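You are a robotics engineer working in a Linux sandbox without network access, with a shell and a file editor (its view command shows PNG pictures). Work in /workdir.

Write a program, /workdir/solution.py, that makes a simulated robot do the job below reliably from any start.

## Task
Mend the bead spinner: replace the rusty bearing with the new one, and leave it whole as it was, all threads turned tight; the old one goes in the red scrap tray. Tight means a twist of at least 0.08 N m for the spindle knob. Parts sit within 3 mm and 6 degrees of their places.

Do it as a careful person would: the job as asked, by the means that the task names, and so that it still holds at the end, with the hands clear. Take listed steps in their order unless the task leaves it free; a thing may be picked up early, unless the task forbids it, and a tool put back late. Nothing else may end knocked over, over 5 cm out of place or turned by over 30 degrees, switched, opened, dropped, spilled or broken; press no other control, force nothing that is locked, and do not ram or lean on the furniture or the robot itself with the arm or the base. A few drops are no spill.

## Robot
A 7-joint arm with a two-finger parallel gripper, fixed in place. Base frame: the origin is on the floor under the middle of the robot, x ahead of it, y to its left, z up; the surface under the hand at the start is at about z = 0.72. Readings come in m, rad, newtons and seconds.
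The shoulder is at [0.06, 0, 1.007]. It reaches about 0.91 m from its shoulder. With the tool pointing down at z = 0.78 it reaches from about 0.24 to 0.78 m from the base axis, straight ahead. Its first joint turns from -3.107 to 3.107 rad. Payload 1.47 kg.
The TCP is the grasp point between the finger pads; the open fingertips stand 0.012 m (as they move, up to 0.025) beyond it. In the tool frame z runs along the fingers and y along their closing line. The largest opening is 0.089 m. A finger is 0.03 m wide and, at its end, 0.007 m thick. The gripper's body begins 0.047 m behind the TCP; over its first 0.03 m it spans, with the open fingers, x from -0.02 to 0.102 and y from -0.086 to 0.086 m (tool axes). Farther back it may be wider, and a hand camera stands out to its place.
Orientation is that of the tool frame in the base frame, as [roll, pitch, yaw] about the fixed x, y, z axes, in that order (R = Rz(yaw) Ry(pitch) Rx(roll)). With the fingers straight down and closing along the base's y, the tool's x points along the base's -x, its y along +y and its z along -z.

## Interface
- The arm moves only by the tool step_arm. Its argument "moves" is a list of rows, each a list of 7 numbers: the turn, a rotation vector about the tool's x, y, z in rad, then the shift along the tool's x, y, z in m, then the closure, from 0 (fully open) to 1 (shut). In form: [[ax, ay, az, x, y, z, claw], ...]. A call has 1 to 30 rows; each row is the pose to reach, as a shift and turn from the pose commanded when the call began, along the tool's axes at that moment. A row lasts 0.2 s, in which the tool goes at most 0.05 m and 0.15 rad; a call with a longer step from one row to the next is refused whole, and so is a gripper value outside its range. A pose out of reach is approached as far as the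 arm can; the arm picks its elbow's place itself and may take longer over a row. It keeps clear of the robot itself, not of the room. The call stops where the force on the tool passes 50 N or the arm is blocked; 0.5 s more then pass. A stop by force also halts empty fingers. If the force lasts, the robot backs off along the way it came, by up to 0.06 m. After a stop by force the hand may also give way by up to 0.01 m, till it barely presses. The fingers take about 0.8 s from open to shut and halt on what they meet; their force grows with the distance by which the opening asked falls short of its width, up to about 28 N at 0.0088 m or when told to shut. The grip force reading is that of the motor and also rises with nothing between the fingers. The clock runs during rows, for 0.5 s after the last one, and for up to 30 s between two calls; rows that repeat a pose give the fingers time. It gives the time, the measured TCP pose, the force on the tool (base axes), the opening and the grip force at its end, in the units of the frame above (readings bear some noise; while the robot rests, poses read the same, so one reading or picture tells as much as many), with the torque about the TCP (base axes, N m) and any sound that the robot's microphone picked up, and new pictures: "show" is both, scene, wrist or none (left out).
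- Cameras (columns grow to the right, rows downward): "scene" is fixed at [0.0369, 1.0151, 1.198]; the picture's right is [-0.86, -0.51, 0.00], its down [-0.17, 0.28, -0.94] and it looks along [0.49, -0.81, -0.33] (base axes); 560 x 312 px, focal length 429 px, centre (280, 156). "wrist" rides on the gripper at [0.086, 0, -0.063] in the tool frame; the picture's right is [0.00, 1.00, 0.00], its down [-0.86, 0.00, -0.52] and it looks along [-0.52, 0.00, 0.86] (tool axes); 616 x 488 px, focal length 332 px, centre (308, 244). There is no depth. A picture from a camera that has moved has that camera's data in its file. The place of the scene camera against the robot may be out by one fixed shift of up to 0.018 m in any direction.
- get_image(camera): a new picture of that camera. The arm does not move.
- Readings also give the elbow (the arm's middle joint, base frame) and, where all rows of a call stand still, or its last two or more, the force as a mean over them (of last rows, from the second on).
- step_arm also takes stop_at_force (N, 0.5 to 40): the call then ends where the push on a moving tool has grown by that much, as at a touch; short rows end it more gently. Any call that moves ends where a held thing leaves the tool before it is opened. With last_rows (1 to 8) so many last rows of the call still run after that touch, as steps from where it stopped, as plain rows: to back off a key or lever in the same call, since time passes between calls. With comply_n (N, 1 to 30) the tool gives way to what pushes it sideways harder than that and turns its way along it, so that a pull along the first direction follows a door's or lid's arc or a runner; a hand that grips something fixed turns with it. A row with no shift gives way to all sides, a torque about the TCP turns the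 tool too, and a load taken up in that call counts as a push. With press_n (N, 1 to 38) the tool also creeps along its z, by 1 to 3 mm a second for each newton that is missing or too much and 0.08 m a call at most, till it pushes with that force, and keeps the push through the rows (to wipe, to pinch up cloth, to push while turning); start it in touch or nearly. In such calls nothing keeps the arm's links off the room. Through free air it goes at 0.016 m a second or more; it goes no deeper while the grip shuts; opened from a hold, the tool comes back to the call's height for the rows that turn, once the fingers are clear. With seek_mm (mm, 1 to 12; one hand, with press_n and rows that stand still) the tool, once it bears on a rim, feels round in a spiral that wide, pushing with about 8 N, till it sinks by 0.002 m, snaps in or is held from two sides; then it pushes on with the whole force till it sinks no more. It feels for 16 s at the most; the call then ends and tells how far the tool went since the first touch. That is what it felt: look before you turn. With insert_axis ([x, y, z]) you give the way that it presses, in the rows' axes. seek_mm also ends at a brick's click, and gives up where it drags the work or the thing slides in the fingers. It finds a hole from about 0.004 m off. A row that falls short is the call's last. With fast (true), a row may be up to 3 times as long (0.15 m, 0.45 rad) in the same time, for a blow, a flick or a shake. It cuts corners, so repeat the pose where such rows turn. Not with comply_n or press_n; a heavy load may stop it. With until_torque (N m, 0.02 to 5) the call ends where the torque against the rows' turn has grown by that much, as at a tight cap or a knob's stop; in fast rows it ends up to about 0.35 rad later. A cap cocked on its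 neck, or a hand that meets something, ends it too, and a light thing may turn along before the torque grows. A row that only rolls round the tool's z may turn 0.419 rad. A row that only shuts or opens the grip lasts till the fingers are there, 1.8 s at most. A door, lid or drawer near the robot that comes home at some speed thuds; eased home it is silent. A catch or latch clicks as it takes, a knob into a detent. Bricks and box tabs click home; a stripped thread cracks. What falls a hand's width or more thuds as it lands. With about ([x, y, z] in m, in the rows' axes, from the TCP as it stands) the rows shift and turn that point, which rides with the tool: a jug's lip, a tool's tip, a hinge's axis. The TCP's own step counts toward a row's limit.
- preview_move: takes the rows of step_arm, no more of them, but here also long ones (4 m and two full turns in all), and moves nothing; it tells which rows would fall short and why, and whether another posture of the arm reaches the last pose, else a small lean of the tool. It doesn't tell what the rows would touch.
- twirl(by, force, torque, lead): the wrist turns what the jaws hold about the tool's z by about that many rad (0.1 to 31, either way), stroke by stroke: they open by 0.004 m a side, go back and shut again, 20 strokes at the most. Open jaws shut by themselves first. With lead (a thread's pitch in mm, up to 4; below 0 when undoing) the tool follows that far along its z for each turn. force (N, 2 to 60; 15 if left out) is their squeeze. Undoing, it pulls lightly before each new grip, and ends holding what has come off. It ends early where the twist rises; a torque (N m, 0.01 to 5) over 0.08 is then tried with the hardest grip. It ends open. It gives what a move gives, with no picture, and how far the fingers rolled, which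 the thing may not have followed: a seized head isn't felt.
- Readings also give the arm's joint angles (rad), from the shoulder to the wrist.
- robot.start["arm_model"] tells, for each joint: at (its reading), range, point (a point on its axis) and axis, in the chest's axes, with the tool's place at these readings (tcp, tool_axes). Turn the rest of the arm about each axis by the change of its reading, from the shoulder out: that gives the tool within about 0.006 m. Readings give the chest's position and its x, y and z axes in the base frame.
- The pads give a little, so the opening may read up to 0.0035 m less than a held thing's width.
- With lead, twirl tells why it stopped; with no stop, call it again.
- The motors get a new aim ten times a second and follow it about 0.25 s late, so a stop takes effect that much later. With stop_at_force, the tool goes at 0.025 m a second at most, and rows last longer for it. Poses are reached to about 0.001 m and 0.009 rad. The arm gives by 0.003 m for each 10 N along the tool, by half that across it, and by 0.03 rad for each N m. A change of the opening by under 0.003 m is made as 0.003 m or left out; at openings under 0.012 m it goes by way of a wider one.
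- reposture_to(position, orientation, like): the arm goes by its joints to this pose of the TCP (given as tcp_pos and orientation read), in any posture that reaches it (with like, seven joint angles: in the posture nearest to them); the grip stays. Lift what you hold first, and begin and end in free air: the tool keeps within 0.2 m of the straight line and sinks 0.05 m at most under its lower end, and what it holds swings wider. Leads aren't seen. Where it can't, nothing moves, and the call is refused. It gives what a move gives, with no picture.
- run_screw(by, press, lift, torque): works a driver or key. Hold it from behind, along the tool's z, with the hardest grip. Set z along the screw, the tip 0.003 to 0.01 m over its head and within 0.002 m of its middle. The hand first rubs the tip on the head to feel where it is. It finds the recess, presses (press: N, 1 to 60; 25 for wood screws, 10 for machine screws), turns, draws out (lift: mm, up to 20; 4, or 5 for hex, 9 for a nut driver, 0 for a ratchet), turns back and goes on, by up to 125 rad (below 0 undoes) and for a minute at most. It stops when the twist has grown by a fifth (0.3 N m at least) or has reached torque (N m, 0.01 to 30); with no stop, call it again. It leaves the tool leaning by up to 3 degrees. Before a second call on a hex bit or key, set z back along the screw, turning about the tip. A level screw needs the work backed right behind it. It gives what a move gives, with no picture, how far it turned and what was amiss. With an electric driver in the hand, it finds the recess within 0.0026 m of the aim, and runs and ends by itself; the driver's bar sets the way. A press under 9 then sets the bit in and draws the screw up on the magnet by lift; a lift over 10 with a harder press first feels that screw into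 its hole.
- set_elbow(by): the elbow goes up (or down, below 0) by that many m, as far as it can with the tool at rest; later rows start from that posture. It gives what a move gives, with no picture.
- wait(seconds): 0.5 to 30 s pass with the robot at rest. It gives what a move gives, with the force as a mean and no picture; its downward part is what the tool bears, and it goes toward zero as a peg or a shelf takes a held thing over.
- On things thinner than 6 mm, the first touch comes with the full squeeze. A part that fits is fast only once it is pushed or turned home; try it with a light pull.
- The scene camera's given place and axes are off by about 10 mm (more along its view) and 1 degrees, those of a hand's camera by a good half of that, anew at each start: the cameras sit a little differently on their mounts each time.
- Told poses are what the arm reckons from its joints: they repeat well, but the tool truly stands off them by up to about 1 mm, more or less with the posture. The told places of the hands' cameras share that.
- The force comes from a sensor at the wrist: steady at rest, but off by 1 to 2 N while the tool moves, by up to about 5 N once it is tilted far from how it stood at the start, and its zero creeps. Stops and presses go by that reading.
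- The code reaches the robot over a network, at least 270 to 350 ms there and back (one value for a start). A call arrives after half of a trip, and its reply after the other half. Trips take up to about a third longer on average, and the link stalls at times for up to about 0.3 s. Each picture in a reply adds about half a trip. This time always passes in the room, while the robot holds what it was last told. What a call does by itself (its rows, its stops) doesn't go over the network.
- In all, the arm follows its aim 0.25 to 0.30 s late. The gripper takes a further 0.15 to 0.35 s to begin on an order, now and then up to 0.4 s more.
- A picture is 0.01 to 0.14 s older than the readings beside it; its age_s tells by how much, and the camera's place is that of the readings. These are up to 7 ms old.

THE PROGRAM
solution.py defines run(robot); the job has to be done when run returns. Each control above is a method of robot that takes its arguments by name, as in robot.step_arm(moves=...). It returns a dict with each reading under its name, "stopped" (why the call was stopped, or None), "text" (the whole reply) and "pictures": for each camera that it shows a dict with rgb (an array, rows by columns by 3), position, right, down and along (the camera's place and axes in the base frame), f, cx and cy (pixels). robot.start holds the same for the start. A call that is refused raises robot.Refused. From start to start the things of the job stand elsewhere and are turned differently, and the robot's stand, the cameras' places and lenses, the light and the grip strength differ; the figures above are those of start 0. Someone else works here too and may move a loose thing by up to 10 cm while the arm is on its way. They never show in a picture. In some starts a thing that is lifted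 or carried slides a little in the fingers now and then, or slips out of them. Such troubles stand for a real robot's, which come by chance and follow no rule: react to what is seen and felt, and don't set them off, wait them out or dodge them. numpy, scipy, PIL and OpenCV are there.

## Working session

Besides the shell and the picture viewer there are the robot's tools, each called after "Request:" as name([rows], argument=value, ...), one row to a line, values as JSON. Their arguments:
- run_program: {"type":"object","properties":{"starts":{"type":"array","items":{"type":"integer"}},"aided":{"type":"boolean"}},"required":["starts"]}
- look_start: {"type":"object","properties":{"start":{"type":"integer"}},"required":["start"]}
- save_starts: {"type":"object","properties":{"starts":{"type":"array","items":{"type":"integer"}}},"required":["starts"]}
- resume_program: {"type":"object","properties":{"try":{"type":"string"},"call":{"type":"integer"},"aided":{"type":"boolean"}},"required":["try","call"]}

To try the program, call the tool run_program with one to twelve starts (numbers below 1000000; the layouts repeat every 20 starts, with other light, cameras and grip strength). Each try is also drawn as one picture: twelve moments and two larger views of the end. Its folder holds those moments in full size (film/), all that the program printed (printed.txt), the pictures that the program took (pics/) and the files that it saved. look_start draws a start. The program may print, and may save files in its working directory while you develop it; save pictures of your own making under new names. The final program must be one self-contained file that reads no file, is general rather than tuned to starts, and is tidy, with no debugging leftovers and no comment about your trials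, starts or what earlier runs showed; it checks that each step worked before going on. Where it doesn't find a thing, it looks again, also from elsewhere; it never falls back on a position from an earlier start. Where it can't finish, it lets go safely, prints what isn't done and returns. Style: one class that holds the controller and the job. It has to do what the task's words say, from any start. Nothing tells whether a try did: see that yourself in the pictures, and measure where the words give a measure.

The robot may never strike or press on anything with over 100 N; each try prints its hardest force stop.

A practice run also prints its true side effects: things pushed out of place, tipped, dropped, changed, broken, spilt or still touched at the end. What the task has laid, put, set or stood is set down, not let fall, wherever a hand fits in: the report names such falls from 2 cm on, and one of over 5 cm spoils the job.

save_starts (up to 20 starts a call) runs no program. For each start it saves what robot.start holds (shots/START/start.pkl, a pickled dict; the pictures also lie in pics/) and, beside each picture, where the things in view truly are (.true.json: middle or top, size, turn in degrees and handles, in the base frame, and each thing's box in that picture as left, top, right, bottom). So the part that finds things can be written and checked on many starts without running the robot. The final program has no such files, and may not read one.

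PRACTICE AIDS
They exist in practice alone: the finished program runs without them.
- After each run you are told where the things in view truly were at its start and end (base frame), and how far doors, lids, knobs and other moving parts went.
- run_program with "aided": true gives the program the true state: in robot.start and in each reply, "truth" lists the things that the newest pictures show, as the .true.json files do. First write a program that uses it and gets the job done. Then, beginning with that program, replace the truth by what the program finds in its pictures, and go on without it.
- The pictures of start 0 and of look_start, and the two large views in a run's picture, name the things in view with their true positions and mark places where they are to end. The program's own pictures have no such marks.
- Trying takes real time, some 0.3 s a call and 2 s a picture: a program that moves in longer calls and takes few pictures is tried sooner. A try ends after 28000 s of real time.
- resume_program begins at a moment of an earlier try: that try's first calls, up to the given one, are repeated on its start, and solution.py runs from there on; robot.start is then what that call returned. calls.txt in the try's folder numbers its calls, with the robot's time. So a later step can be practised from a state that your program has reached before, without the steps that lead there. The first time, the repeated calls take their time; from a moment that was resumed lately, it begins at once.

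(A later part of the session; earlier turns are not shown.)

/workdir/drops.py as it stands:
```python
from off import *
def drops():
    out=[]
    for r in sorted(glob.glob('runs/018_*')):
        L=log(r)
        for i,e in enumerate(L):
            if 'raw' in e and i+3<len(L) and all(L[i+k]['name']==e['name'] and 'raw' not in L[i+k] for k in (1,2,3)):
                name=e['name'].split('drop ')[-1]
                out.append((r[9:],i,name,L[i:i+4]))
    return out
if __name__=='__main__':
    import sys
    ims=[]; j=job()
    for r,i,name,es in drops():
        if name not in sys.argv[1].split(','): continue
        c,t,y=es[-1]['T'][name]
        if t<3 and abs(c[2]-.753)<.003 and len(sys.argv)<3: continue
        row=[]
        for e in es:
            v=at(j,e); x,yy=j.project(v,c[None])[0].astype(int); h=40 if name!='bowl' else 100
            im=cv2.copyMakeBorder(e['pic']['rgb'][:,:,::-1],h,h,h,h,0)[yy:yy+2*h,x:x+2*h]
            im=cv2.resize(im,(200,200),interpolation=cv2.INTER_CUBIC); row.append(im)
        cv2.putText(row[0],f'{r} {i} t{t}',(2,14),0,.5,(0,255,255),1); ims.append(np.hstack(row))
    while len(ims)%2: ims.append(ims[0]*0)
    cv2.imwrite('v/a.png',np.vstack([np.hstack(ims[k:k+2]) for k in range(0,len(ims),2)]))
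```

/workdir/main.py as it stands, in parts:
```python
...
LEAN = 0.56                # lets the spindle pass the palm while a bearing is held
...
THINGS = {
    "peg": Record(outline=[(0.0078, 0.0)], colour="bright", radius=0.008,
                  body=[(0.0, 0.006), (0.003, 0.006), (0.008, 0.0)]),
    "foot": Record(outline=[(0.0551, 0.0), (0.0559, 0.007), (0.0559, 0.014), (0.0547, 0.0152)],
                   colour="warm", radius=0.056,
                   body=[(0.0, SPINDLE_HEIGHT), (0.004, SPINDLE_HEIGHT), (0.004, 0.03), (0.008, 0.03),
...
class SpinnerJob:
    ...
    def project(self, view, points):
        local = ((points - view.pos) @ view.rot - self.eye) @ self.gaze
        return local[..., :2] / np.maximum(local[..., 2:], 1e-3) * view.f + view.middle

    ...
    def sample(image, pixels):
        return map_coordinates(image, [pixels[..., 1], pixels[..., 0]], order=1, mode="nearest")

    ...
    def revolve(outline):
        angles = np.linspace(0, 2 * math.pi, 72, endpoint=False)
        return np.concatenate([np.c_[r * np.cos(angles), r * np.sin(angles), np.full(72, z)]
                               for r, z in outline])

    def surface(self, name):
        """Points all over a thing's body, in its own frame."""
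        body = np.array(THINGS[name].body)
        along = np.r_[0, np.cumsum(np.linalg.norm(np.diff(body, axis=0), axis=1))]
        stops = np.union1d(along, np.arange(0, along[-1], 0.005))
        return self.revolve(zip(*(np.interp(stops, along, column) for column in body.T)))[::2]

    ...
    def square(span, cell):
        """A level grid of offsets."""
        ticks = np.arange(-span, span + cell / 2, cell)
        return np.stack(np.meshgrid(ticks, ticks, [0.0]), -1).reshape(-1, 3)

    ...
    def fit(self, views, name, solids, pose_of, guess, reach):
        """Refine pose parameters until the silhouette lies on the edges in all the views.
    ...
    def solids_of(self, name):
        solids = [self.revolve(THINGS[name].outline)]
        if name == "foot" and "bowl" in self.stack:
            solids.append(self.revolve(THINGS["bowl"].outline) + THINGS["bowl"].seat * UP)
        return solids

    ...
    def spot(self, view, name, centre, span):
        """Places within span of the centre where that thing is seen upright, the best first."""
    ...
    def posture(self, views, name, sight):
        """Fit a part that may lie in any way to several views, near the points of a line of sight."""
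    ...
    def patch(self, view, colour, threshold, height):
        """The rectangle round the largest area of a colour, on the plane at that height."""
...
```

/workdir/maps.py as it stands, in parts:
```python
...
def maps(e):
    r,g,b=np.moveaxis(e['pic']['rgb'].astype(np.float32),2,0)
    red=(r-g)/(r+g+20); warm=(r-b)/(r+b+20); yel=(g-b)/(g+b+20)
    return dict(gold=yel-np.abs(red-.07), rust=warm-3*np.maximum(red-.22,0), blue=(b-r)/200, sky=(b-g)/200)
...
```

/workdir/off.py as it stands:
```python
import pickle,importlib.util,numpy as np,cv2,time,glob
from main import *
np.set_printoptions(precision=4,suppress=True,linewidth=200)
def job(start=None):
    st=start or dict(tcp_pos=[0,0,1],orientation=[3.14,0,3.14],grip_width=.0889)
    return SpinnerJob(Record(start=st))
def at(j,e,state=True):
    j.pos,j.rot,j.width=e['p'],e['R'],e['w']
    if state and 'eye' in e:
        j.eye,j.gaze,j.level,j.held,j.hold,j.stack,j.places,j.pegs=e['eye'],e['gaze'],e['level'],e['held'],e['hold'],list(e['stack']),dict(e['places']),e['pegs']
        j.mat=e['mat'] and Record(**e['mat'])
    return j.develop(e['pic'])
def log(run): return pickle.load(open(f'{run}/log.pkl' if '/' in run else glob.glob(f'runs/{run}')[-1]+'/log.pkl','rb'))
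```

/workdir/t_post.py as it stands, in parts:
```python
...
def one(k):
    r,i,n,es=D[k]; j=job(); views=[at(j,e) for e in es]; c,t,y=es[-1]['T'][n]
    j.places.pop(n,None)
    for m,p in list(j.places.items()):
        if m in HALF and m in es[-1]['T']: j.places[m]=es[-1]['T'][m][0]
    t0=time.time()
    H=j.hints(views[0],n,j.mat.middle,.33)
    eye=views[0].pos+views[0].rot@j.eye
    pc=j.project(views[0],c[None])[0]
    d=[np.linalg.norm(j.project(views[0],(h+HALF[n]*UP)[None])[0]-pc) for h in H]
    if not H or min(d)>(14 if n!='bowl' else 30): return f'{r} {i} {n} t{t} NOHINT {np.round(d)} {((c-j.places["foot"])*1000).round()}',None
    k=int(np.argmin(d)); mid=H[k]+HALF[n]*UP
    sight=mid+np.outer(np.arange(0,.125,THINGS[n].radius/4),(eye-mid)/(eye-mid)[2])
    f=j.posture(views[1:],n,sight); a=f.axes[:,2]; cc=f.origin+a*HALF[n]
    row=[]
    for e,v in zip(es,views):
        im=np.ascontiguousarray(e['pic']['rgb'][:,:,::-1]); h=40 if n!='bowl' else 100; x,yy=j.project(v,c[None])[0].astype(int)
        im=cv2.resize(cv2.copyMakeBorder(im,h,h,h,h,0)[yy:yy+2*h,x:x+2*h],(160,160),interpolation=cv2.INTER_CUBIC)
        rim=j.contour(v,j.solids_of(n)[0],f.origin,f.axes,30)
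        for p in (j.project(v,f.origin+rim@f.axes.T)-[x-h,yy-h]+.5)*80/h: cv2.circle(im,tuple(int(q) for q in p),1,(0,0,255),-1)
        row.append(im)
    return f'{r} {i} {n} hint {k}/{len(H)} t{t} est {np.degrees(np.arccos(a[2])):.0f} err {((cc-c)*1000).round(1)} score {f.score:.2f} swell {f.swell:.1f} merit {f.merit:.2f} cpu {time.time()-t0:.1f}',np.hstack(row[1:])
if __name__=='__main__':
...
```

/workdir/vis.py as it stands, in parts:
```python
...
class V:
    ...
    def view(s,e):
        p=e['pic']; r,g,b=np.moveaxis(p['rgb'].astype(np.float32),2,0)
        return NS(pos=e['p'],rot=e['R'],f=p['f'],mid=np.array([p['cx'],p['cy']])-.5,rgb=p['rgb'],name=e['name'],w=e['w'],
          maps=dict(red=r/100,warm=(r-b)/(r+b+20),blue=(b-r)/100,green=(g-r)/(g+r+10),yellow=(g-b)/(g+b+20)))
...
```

View /workdir/v/a.png

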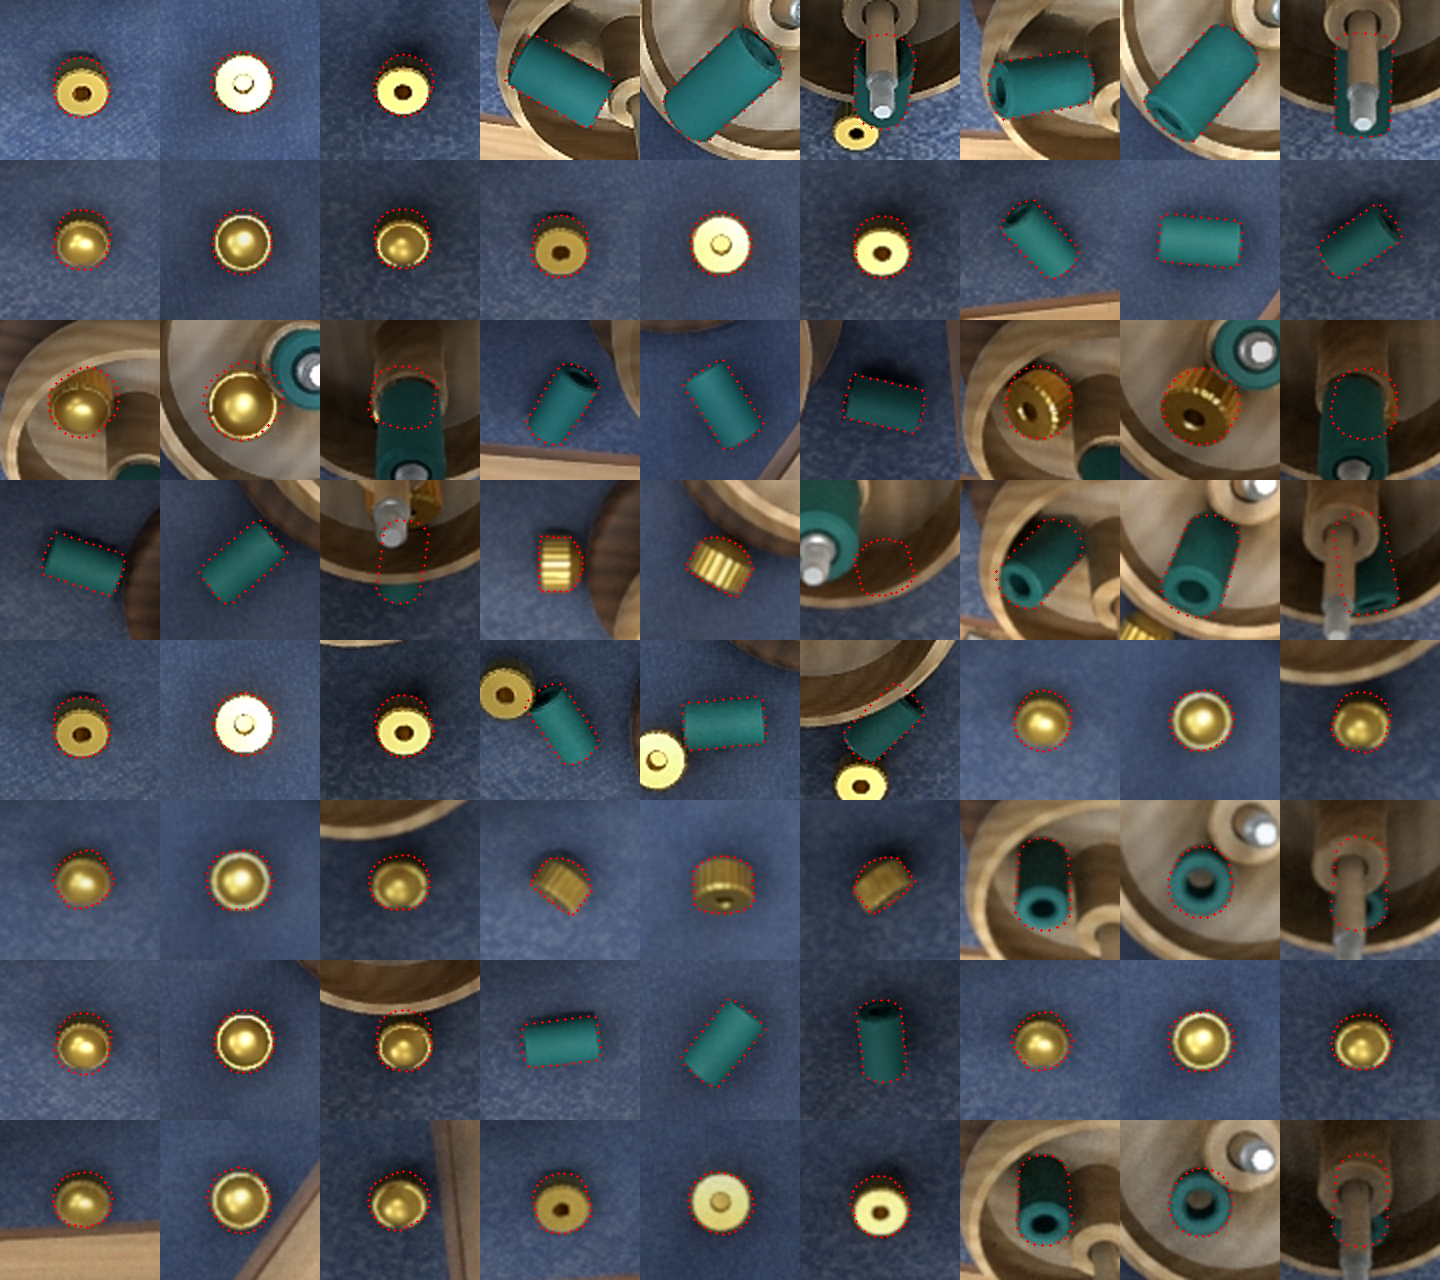

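```bash
cd /workdir && cat > ed.py <<'E'
class Ed:
    def __init__(s,f='main.py'): s.f=f; s.s=open(f).read()
    def rep(s,a,b,n=1):
        assert s.s.count(a)==n,(a,s.s.count(a)); s.s=s.s.replace(a,b)
    def between(s,a,b,new):
        assert s.s.count(a)==1,(a,s.s.count(a)); i=s.s.index(a); j=s.s.index(b,i+1); s.s=s.s[:i]+new+s.s[j:]
    def save(s): open(s.f,'w').write(s.s)
E
python3 - <<'E'
from ed import Ed
e=Ed()
e.between('    def posture(self','    def patch(self','''    def posture(self, views, name, sight):
        """Fit a part that may lie in any way to several views, near the points of a line of sight."""
        part = THINGS[name]
        middles = (sight[:, None] + self.square(0.75 * part.radius, part.radius / 4)).reshape(-1, 3)
        finds = []
        for tilt in np.radians(part.tilts):
            def pose_of(values):
                axes = Rotation.from_euler("yz", [tilt, values[3] / part.radius]).as_matrix()
                return values[:3] - axes[:, 2] * part.height / 2, axes

            guesses = []
            for heading in np.linspace(0, 2 * math.pi * part.radius, 1 + round(9 * math.sin(tilt)), False):
                offset, axes = pose_of(np.r_[np.zeros(3), heading])
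                votes = sum(self.votes(view, name, middles + offset, axes) for view in views)
                guesses.append((votes.max(), *middles[votes.argmax()], heading))
            for guess in sorted(guesses)[-4:]:
                find = self.fit(views, name, self.solids_of(name), pose_of, guess[1:], 3 + 300 * part.radius)
                find.tilt = tilt
                find.gap = (find.origin + self.surface(name) @ find.axes.T)[:, 2].min() - self.level
                finds.append(find)
        return max(finds, key=lambda find: find.score - 0.1 * abs(find.swell) - 40 * abs(min(find.gap, 0.004)))

''')
e.rep('lean=LEAN, two_sided=True,','lean=LEAN, tilts=(0, 15, 32, 90),')
e.rep('hang=(0.0, 0.0265), lean=0.0, two_sided=False,','hang=(0.0, 0.0265), lean=0.0, tilts=(0, 90, 127, 180),')
e.rep('hang=(0.0, 0.035), lean=0.0, two_sided=True,','hang=(0.0, 0.035), lean=0.0, tilts=(0, 30, 60, 90),')
e.rep('hang=(0.0, 0.048), lean=0.0, two_sided=False,','hang=(0.0, 0.048), lean=0.0, tilts=(0, 12, 25, 180),')
e.save()
E
sed -i 's/merit {f.merit:.2f}/gap {f.gap*1000:.1f}/' t_post.py; OMP_NUM_THREADS=1 python3 t_post.py knob,sleeve,bowl | cut -c6-;  OMP_NUM_THREADS=1 python3 t_post.py "old bearing,new bearing" | cut -c6-
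```

```text
13 13 knob hint 0/5 t180 est 180 err [0.4 0.  0.9] score 0.92 swell 0.0 gap 0.3 cpu 3.7
13 18 sleeve hint 0/5 t71 est 60 err [ 0.  -0.9  1.1] score 0.74 swell -0.3 gap 66.7 cpu 4.8
13 23 bowl hint 0/5 t26 est 25 err [ 0.6  0.  -0. ] score 0.71 swell -0.1 gap 4.0 cpu 2.0
14 15 sleeve hint 1/5 t64 est 60 err [ 0.2 -0.1  0.6] score 0.86 swell -0.3 gap 60.9 cpu 4.6
14 20 bowl hint 0/5 t180 est 180 err [-0.2  0.4  2. ] score 0.98 swell 1.1 gap 1.6 cpu 2.1
15 12 knob hint 0/5 t0 est 0 err [0.2 0.3 2. ] score 0.81 swell 0.0 gap 1.5 cpu 2.6
15 17 knob hint 0/5 t180 est nan err [-0.2 -0.6  1.3] score 0.90 swell 0.2 gap 0.8 cpu 3.7
15 22 sleeve hint 0/5 t90 est 90 err [-0.6 -0.3 -0.1] score 0.99 swell -0.1 gap -0.1 cpu 4.8
15 27 bowl hint 0/5 t12 est 12 err [ 0.   0.4 -1. ] score 0.83 swell 1.3 gap 5.3 cpu 1.9
16 12 knob hint 0/5 t0 est 90 err [0.8 1.3 1.2] score 0.50 swell -1.1 gap 43.6 cpu 3.9
16 17 sleeve hint 0/5 t90 est 90 err [0.8 0.  1.3] score 0.95 swell -0.1 gap 0.7 cpu 5.2
16 22 bowl hint 0/5 t180 est 180 err [0.2 0.2 2.5] score 0.92 swell 1.2 gap 1.9 cpu 2.1
17 12 knob hint 0/5 t143 est 0 err [ 0.2 -0.7  3.6] score 0.57 swell -0.3 gap 50.8 cpu 3.6
17 17 sleeve hint 1/5 t90 est 90 err [0.5 0.5 0.5] score 0.78 swell 0.1 gap 0.2 cpu 4.8
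17 22 bowl hint 0/5 t28 est 25 err [ 0.5  0.3 -1.5] score 0.69 swell 1.0 gap 3.4 cpu 1.4
19 12 knob hint 0/5 t90 est 90 err [ 0.3 -0.1  0.5] score 0.66 swell 0.1 gap 0.2 cpu 3.7
19 17 sleeve hint 0/5 t33 est 30 err [ 0.8 -0.2 -0.4] score 0.68 swell -0.6 gap 44.8 cpu 4.5
19 22 bowl hint 0/5 t25 est 25 err [ 0.2 -0.1 -1.6] score 0.60 swell 1.2 gap 2.3 cpu 1.9
2 12 knob hint 0/5 t180 est 180 err [0.9 0.5 1.2] score 0.90 swell 0.5 gap -0.1 cpu 3.2
2 17 sleeve hint 1/5 t90 est 90 err [0.4 0.  1.2] score 0.84 swell 0.1 gap 0.4 cpu 4.6
2 22 bowl hint 0/5 t23 est 25 err [ 0.6  0.9 -1.9] score 0.88 swell 2.1 gap 0.5 cpu 2.1
4 12 knob hint 0/5 t0 est 180 err [-0.6  0.5 -0.1] score 0.78 swell 0.1 gap -1.0 cpu 2.7
4 17 knob hint 0/5 t0 est 180 err [-0.9  0.7 -0.5] score 0.80 swell 0.2 gap -1.4 cpu 3.5
4 22 knob hint 0/5 t127 est 127 err [-0.1  0.9  0.3] score 0.92 swell -0.6 gap -2.2 cpu 3.3
4 27 sleeve hint 0/5 t0 est 0 err [-0.5  0.5  1. ] score 0.65 swell -1.1 gap 46.6 cpu 3.8
4 32 bowl hint 0/5 t180 est 180 err [-0.4  0.5  2.2] score 0.92 swell 1.3 gap 1.8 cpu 1.0
5 12 knob hint 0/5 t0 est 0 err [0.7 0.8 3. ] score 0.75 swell 0.1 gap 2.0 cpu 2.6
5 19 sleeve hint 0/5 t90 est 90 err [ 0.3 -0.1  0.1] score 1.00 swell -0.0 gap -0.4 cpu 4.2
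5 24 bowl hint 0/5 t171 est 12 err [0.2 0.6 3.3] score 0.95 swell 0.5 gap 3.0 cpu 1.7
8 12 knob hint 0/5 t0 est 90 err [ 0.7 -1.3  0.3] score 0.74 swell 0.4 gap -2.8 cpu 1.6
8 17 knob hint 0/5 t0 est 180 err [-0.7  0.5 -1.8] score 0.79 swell 0.0 gap -2.4 cpu 2.9
8 22 knob hint 0/5 t180 est 127 err [-1.  -1.7  2.5] score 0.81 swell 0.1 gap -1.7 cpu 2.4
8 27 sleeve hint 0/5 t0 est 0 err [-0.8  0.1 -0.3] score 0.62 swell -1.0 gap 45.6 cpu 2.9
8 32 bowl hint 0/5 t171 est 12 err [-0.8  1.3  2.7] score 0.75 swell 0.5 gap 2.9 cpu 1.7
13 31 new bearing hint 0/5 t0 est 15 err [ 1.3 -1.3  0.7] score 0.93 swell -0.3 gap 0.6 cpu 3.1
13 38 new bearing hint 0/5 t33 est 32 err [ 0.6 -0.4  0.2] score 1.00 swell 0.1 gap -0.0 cpu 2.6
14 25 old bearing t90 NOHINT [128. 260.  93. 114.  95.] [164. 110. -10.]
14 31 new bearing hint 0/5 t10 est 15 err [-0.4  0.1  0.2] score 1.00 swell 0.3 gap -1.2 cpu 2.7
15 32 old bearing hint 0/5 t0 est 0 err [0.  0.3 1. ] score 0.93 swell -0.0 gap 0.5 cpu 3.0
15 42 new bearing hint 0/5 t0 est 15 err [ 0.5 -1.1  0.2] score 0.93 swell -0.2 gap 0.2 cpu 2.7
15 48 new bearing hint 0/5 t0 est 15 err [ 1.2 -0.6  0.6] score 0.97 swell -0.2 gap 0.7 cpu 2.9
15 54 new bearing hint 0/5 t0 est 15 err [ 1.  -1.2  0.2] score 0.98 swell -0.2 gap 0.2 cpu 2.7
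16 27 old bearing t90 NOHINT [ 99.  80.  84. 157. 137.] [156.  85. -11.]
16 33 new bearing hint 0/5 t180 est 0 err [ 0.8 -0.   0.8] score 1.00 swell 0.9 gap -0.3 cpu 2.9
17 27 old bearing hint 0/5 t180 est 0 err [-0.4  0.3  2.4] score 0.85 swell 0.1 gap 1.6 cpu 2.4
17 33 new bearing hint 0/5 t0 est 15 err [ 1.1 -0.2  1. ] score 0.89 swell -0.2 gap 0.8 cpu 2.4
17 40 new bearing hint 0/5 t0 est 15 err [ 1.4 -1.   1.1] score 0.94 swell -0.2 gap 0.9 cpu 2.6
17 46 new bearing hint 0/5 t0 est 15 err [ 1.2 -1.1  1.5] score 0.94 swell -0.3 gap 1.3 cpu 2.4
19 27 old bearing hint 0/5 t180 est 0 err [0.9 0.2 1.2] score 0.96 swell 0.0 gap 0.4 cpu 2.9
19 33 new bearing t90 NOHINT [137. 155. 125. 102. 346.] [-141.  152.   14.]
2 30 new bearing hint 0/5 t180 est 0 err [0.2 0.7 0.6] score 1.00 swell 0.7 gap -0.7 cpu 2.6
4 37 old bearing hint 0/5 t0 est 15 err [-0.   0.1  2.4] score 0.97 swell -0.1 gap -2.0 cpu 2.3
4 47 new bearing hint 0/5 t0 est 15 err [ 0.6 -0.2  1.2] score 0.94 swell -0.3 gap 0.8 cpu 2.3
4 53 new bearing hint 0/5 t0 est 15 err [ 0.4 -0.9  1. ] score 0.93 swell -0.3 gap 0.7 cpu 2.9
4 59 new bearing hint 0/5 t30 est 32 err [-0.5  0.2  0.5] score 1.00 swell 0.1 gap -0.0 cpu 3.0
5 29 old bearing hint 0/5 t0 est 0 err [0.3 0.5 1.9] score 1.00 swell -0.2 gap 0.9 cpu 2.5
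5 35 old bearing hint 0/5 t0 est 0 err [-0.1  0.4  1.9] score 1.00 swell -0.2 gap 0.9 cpu 2.4
5 41 old bearing hint 0/5 t0 est 0 err [0.5 0.6 2. ] score 1.00 swell -0.2 gap 1.0 cpu 2.5
5 47 new bearing hint 0/5 t34 est 32 err [0.2 0.5 0.3] score 1.00 swell 0.0 gap -0.3 cpu 2.7
8 37 old bearing hint 0/5 t180 est 0 err [-0.6  0.   0.7] score 0.96 swell -0.4 gap 0.1 cpu 2.0
8 44 new bearing hint 0/5 t180 est 0 err [-1.  -0.2  0.4] score 1.00 swell 0.2 gap -0.2 cpu 2.0/workdir/t_post.py:27: RuntimeWarning: invalid value encountered in arccos
  return f'{r} {i} {n} hint {k}/{len(H)} t{t} est {np.degrees(np.arccos(a[2])):.0f} err {((cc-c)*1000).round(1)} score {f.score:.2f} swell {f.swell:.1f} gap {f.gap*1000:.1f} cpu {time.time()-t0:.1f}',np.hstack(row[1:])
```

```bash
cd /workdir && python3 - <<'E'
from ed import Ed
e=Ed()
e.between('                find.tilt = tilt','    def patch(self','''                find.tilt = tilt
                find.gap = (find.origin + self.surface(name) @ find.axes.T)[:, 2].min() - self.level
                find.merit = find.score - 0.1 * abs(find.swell) + 40 * min(find.gap, 0.0) - 0.04 * (tilt > 0)
                if name == "knob":
                    find.merit += 0.1 * sum(self.bore_shows(view, find) for view in views)
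                finds.append(find)
        return max(finds, key=lambda find: find.merit)

    def bore_shows(self, view, find):
        """From 1 to -1: whether an underside that faces the camera has its dark bore."""
        if find.axes[:, 2] @ view.rot @ self.gaze[:, 2] < 0.3:
            return 0.0
        mouth, face = (np.median(self.sample(view.maps["bright"], self.project(
            view, find.origin + self.revolve([(radius, 0.0)]) @ find.axes.T))) for radius in (0.0015, 0.006))
        return np.clip(4 * (1 - mouth / (face + 0.01)) - 0.6, -1, 1)

''')
e.save()
E
sed -i 's/np.degrees(np.arccos(a\[2\]))/np.degrees(f.tilt)/; s/gap {f.gap\*1000:.1f}/gap {f.gap*1000:.1f} m {f.merit:.2f}/' t_post.py; OMP_NUM_THREADS=1 python3 t_post.py "knob,new bearing" | cut -c6-
```

```text
13 13 knob hint 0/5 t180 est 180 err [0.4 0.  0.9] score 0.92 swell 0.0 gap 0.3 m 1.02 cpu 3.3
13 31 new bearing hint 0/5 t0 est 0 err [ 0.1 -0.3  0.6] score 1.00 swell 1.2 gap 4.0 m 0.88 cpu 3.2
13 38 new bearing hint 0/5 t33 est 32 err [ 0.6 -0.4  0.2] score 1.00 swell 0.1 gap -0.0 m 0.95 cpu 2.7
14 31 new bearing hint 0/5 t10 est 0 err [ 0.3 -1.2 -0.3] score 0.93 swell -0.2 gap 1.8 m 0.91 cpu 3.0
15 12 knob hint 0/5 t0 est 0 err [0.2 0.3 2. ] score 0.81 swell 0.0 gap 1.5 m 0.81 cpu 2.8
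15 17 knob hint 0/5 t180 est 180 err [-0.2 -0.6  1.3] score 0.90 swell 0.2 gap 0.8 m 0.97 cpu 3.3
15 42 new bearing hint 0/5 t0 est 0 err [-0.5 -0.1 -0. ] score 1.00 swell 0.3 gap 3.5 m 0.97 cpu 2.9
15 48 new bearing hint 0/5 t0 est 0 err [0.2 0.1 0.4] score 1.00 swell 0.4 gap 3.9 m 0.96 cpu 2.9
15 54 new bearing hint 0/5 t0 est 0 err [-0.1 -0.3 -0. ] score 1.00 swell 0.5 gap 3.5 m 0.95 cpu 3.2
16 12 knob hint 0/5 t0 est 90 err [-0.1  0.7 -3.4] score 0.46 swell -0.8 gap 39.0 m 0.34 cpu 3.5
16 33 new bearing hint 0/5 t180 est 0 err [ 0.8 -0.   0.8] score 1.00 swell 0.9 gap -0.3 m 0.90 cpu 3.2
17 12 knob hint 0/5 t143 est 0 err [ 0.2 -0.7  3.6] score 0.57 swell -0.3 gap 50.8 m 0.54 cpu 3.5
17 33 new bearing hint 0/5 t0 est 0 err [-0.1  0.6  1. ] score 1.00 swell 0.3 gap 4.2 m 0.97 cpu 3.1
17 40 new bearing hint 0/5 t0 est 0 err [ 0.3 -0.1  0.9] score 1.00 swell 0.5 gap 4.1 m 0.95 cpu 2.8
17 46 new bearing hint 0/5 t0 est 0 err [ 0.2 -0.2  1.3] score 1.00 swell 0.3 gap 4.5 m 0.97 cpu 3.2
19 12 knob hint 0/5 t90 est 90 err [ 0.3 -0.1  0.5] score 0.66 swell 0.1 gap 0.2 m 0.60 cpu 3.4
19 33 new bearing t90 NOHINT [137. 155. 125. 102. 346.] [-141.  152.   14.]
2 12 knob hint 0/5 t180 est 180 err [0.9 0.5 1.2] score 0.90 swell 0.5 gap -0.1 m 0.94 cpu 3.1
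2 30 new bearing hint 0/5 t180 est 0 err [0.2 0.7 0.6] score 1.00 swell 0.7 gap -0.7 m 0.90 cpu 3.1
4 12 knob hint 0/5 t0 est 0 err [-0.5  0.4  4.3] score 0.75 swell -0.0 gap 3.4 m 0.75 cpu 3.9
4 17 knob hint 0/5 t0 est 0 err [-0.9  0.7  4.5] score 0.80 swell 0.2 gap 3.6 m 0.78 cpu 3.2
4 22 knob hint 0/5 t127 est 127 err [-0.1  0.9  0.3] score 0.92 swell -0.6 gap -2.2 m 0.82 cpu 3.6
4 47 new bearing hint 0/5 t0 est 0 err [-0.4  0.5  0.9] score 1.00 swell 0.5 gap 4.0 m 0.95 cpu 2.7
4 53 new bearing hint 0/5 t0 est 0 err [-0.8 -0.3  0.8] score 1.00 swell 0.5 gap 3.9 m 0.95 cpu 3.7
4 59 new bearing hint 0/5 t30 est 32 err [-0.5  0.2  0.5] score 1.00 swell 0.1 gap -0.0 m 0.95 cpu 3.1
5 12 knob hint 0/5 t0 est 0 err [0.7 0.8 3. ] score 0.75 swell 0.1 gap 2.0 m 0.74 cpu 3.5
5 47 new bearing hint 0/5 t34 est 32 err [0.2 0.5 0.3] score 1.00 swell 0.0 gap -0.3 m 0.95 cpu 3.0
8 12 knob hint 0/5 t0 est 0 err [-0.1  0.1  2.6] score 0.65 swell -0.5 gap 2.0 m 0.59 cpu 1.9
8 17 knob hint 0/5 t0 est 0 err [-0.7  0.5  3.2] score 0.79 swell 0.0 gap 2.6 m 0.79 cpu 3.2
8 22 knob hint 0/5 t180 est 180 err [-0.8  0.2  1.2] score 0.79 swell 0.3 gap 0.6 m 0.92 cpu 1.7
8 44 new bearing hint 0/5 t180 est 0 err [-1.  -0.2  0.4] score 1.00 swell 0.2 gap -0.2 m 0.97 cpu 2.8
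```

```bash
cd /workdir && cat > t_pick.py <<'E'
from off import *
import sys
HALF = {'knob': .0085, 'sleeve': .015, 'bowl': .021, 'old bearing': .0055, 'new bearing': .0055}
n=sys.argv[1]
Es=[e for r in sorted(glob.glob('runs/01[678]_*')) for e in log(r) if e['name'].endswith('pick_up '+n) and e['T'][n][1]<3]
print(len(Es))
for expr in sys.argv[2:]:
    errs=[];miss=0
    for e in Es[::2]:
        j=job(); v=at(j,e); globals().update(v.maps); v.maps[THINGS[n].colour]=eval(expr)
        c=np.r_[e['T'][n][0][:2],j.level]; f=j.spot(v,n,c+[.003,-.002,0],.01)
        if f: errs.append(v.rot.T@(f[0]-c)*1000)
        else: miss+=1
    errs=np.array(errs); print(expr,'miss',miss,'mean',errs.mean(0).round(2),'sd',errs.std(0).round(2),'max',np.abs(errs).max(0).round(1))
E
python3 t_pick.py knob warm gold "warm+gold" "np.minimum(gold,0.05)+.3*np.maximum(gold-.05,0)" "np.minimum(warm,.1)+np.maximum(gold-.1,0)"
```

```text
84
warm miss 1 mean [0.06 0.09 0.  ] sd [0.72 0.43 0.  ] max [3.6 1.1 0. ]
gold miss 1 mean [0.05 0.09 0.  ] sd [0.71 0.43 0.  ] max [3.7 1.1 0. ]
warm+gold miss 1 mean [0.05 0.09 0.  ] sd [0.71 0.43 0.  ] max [3.6 1.1 0. ]
np.minimum(gold,0.05)+.3*np.maximum(gold-.05,0) miss 1 mean [0.08 0.11 0.  ] sd [0.72 0.43 0.  ] max [3.7 1.1 0. ]
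np.minimum(warm,.1)+np.maximum(gold-.1,0) miss 1 mean [0.12 0.1  0.  ] sd [0.72 0.43 0.  ] max [3.6 1.1 0. ]
```

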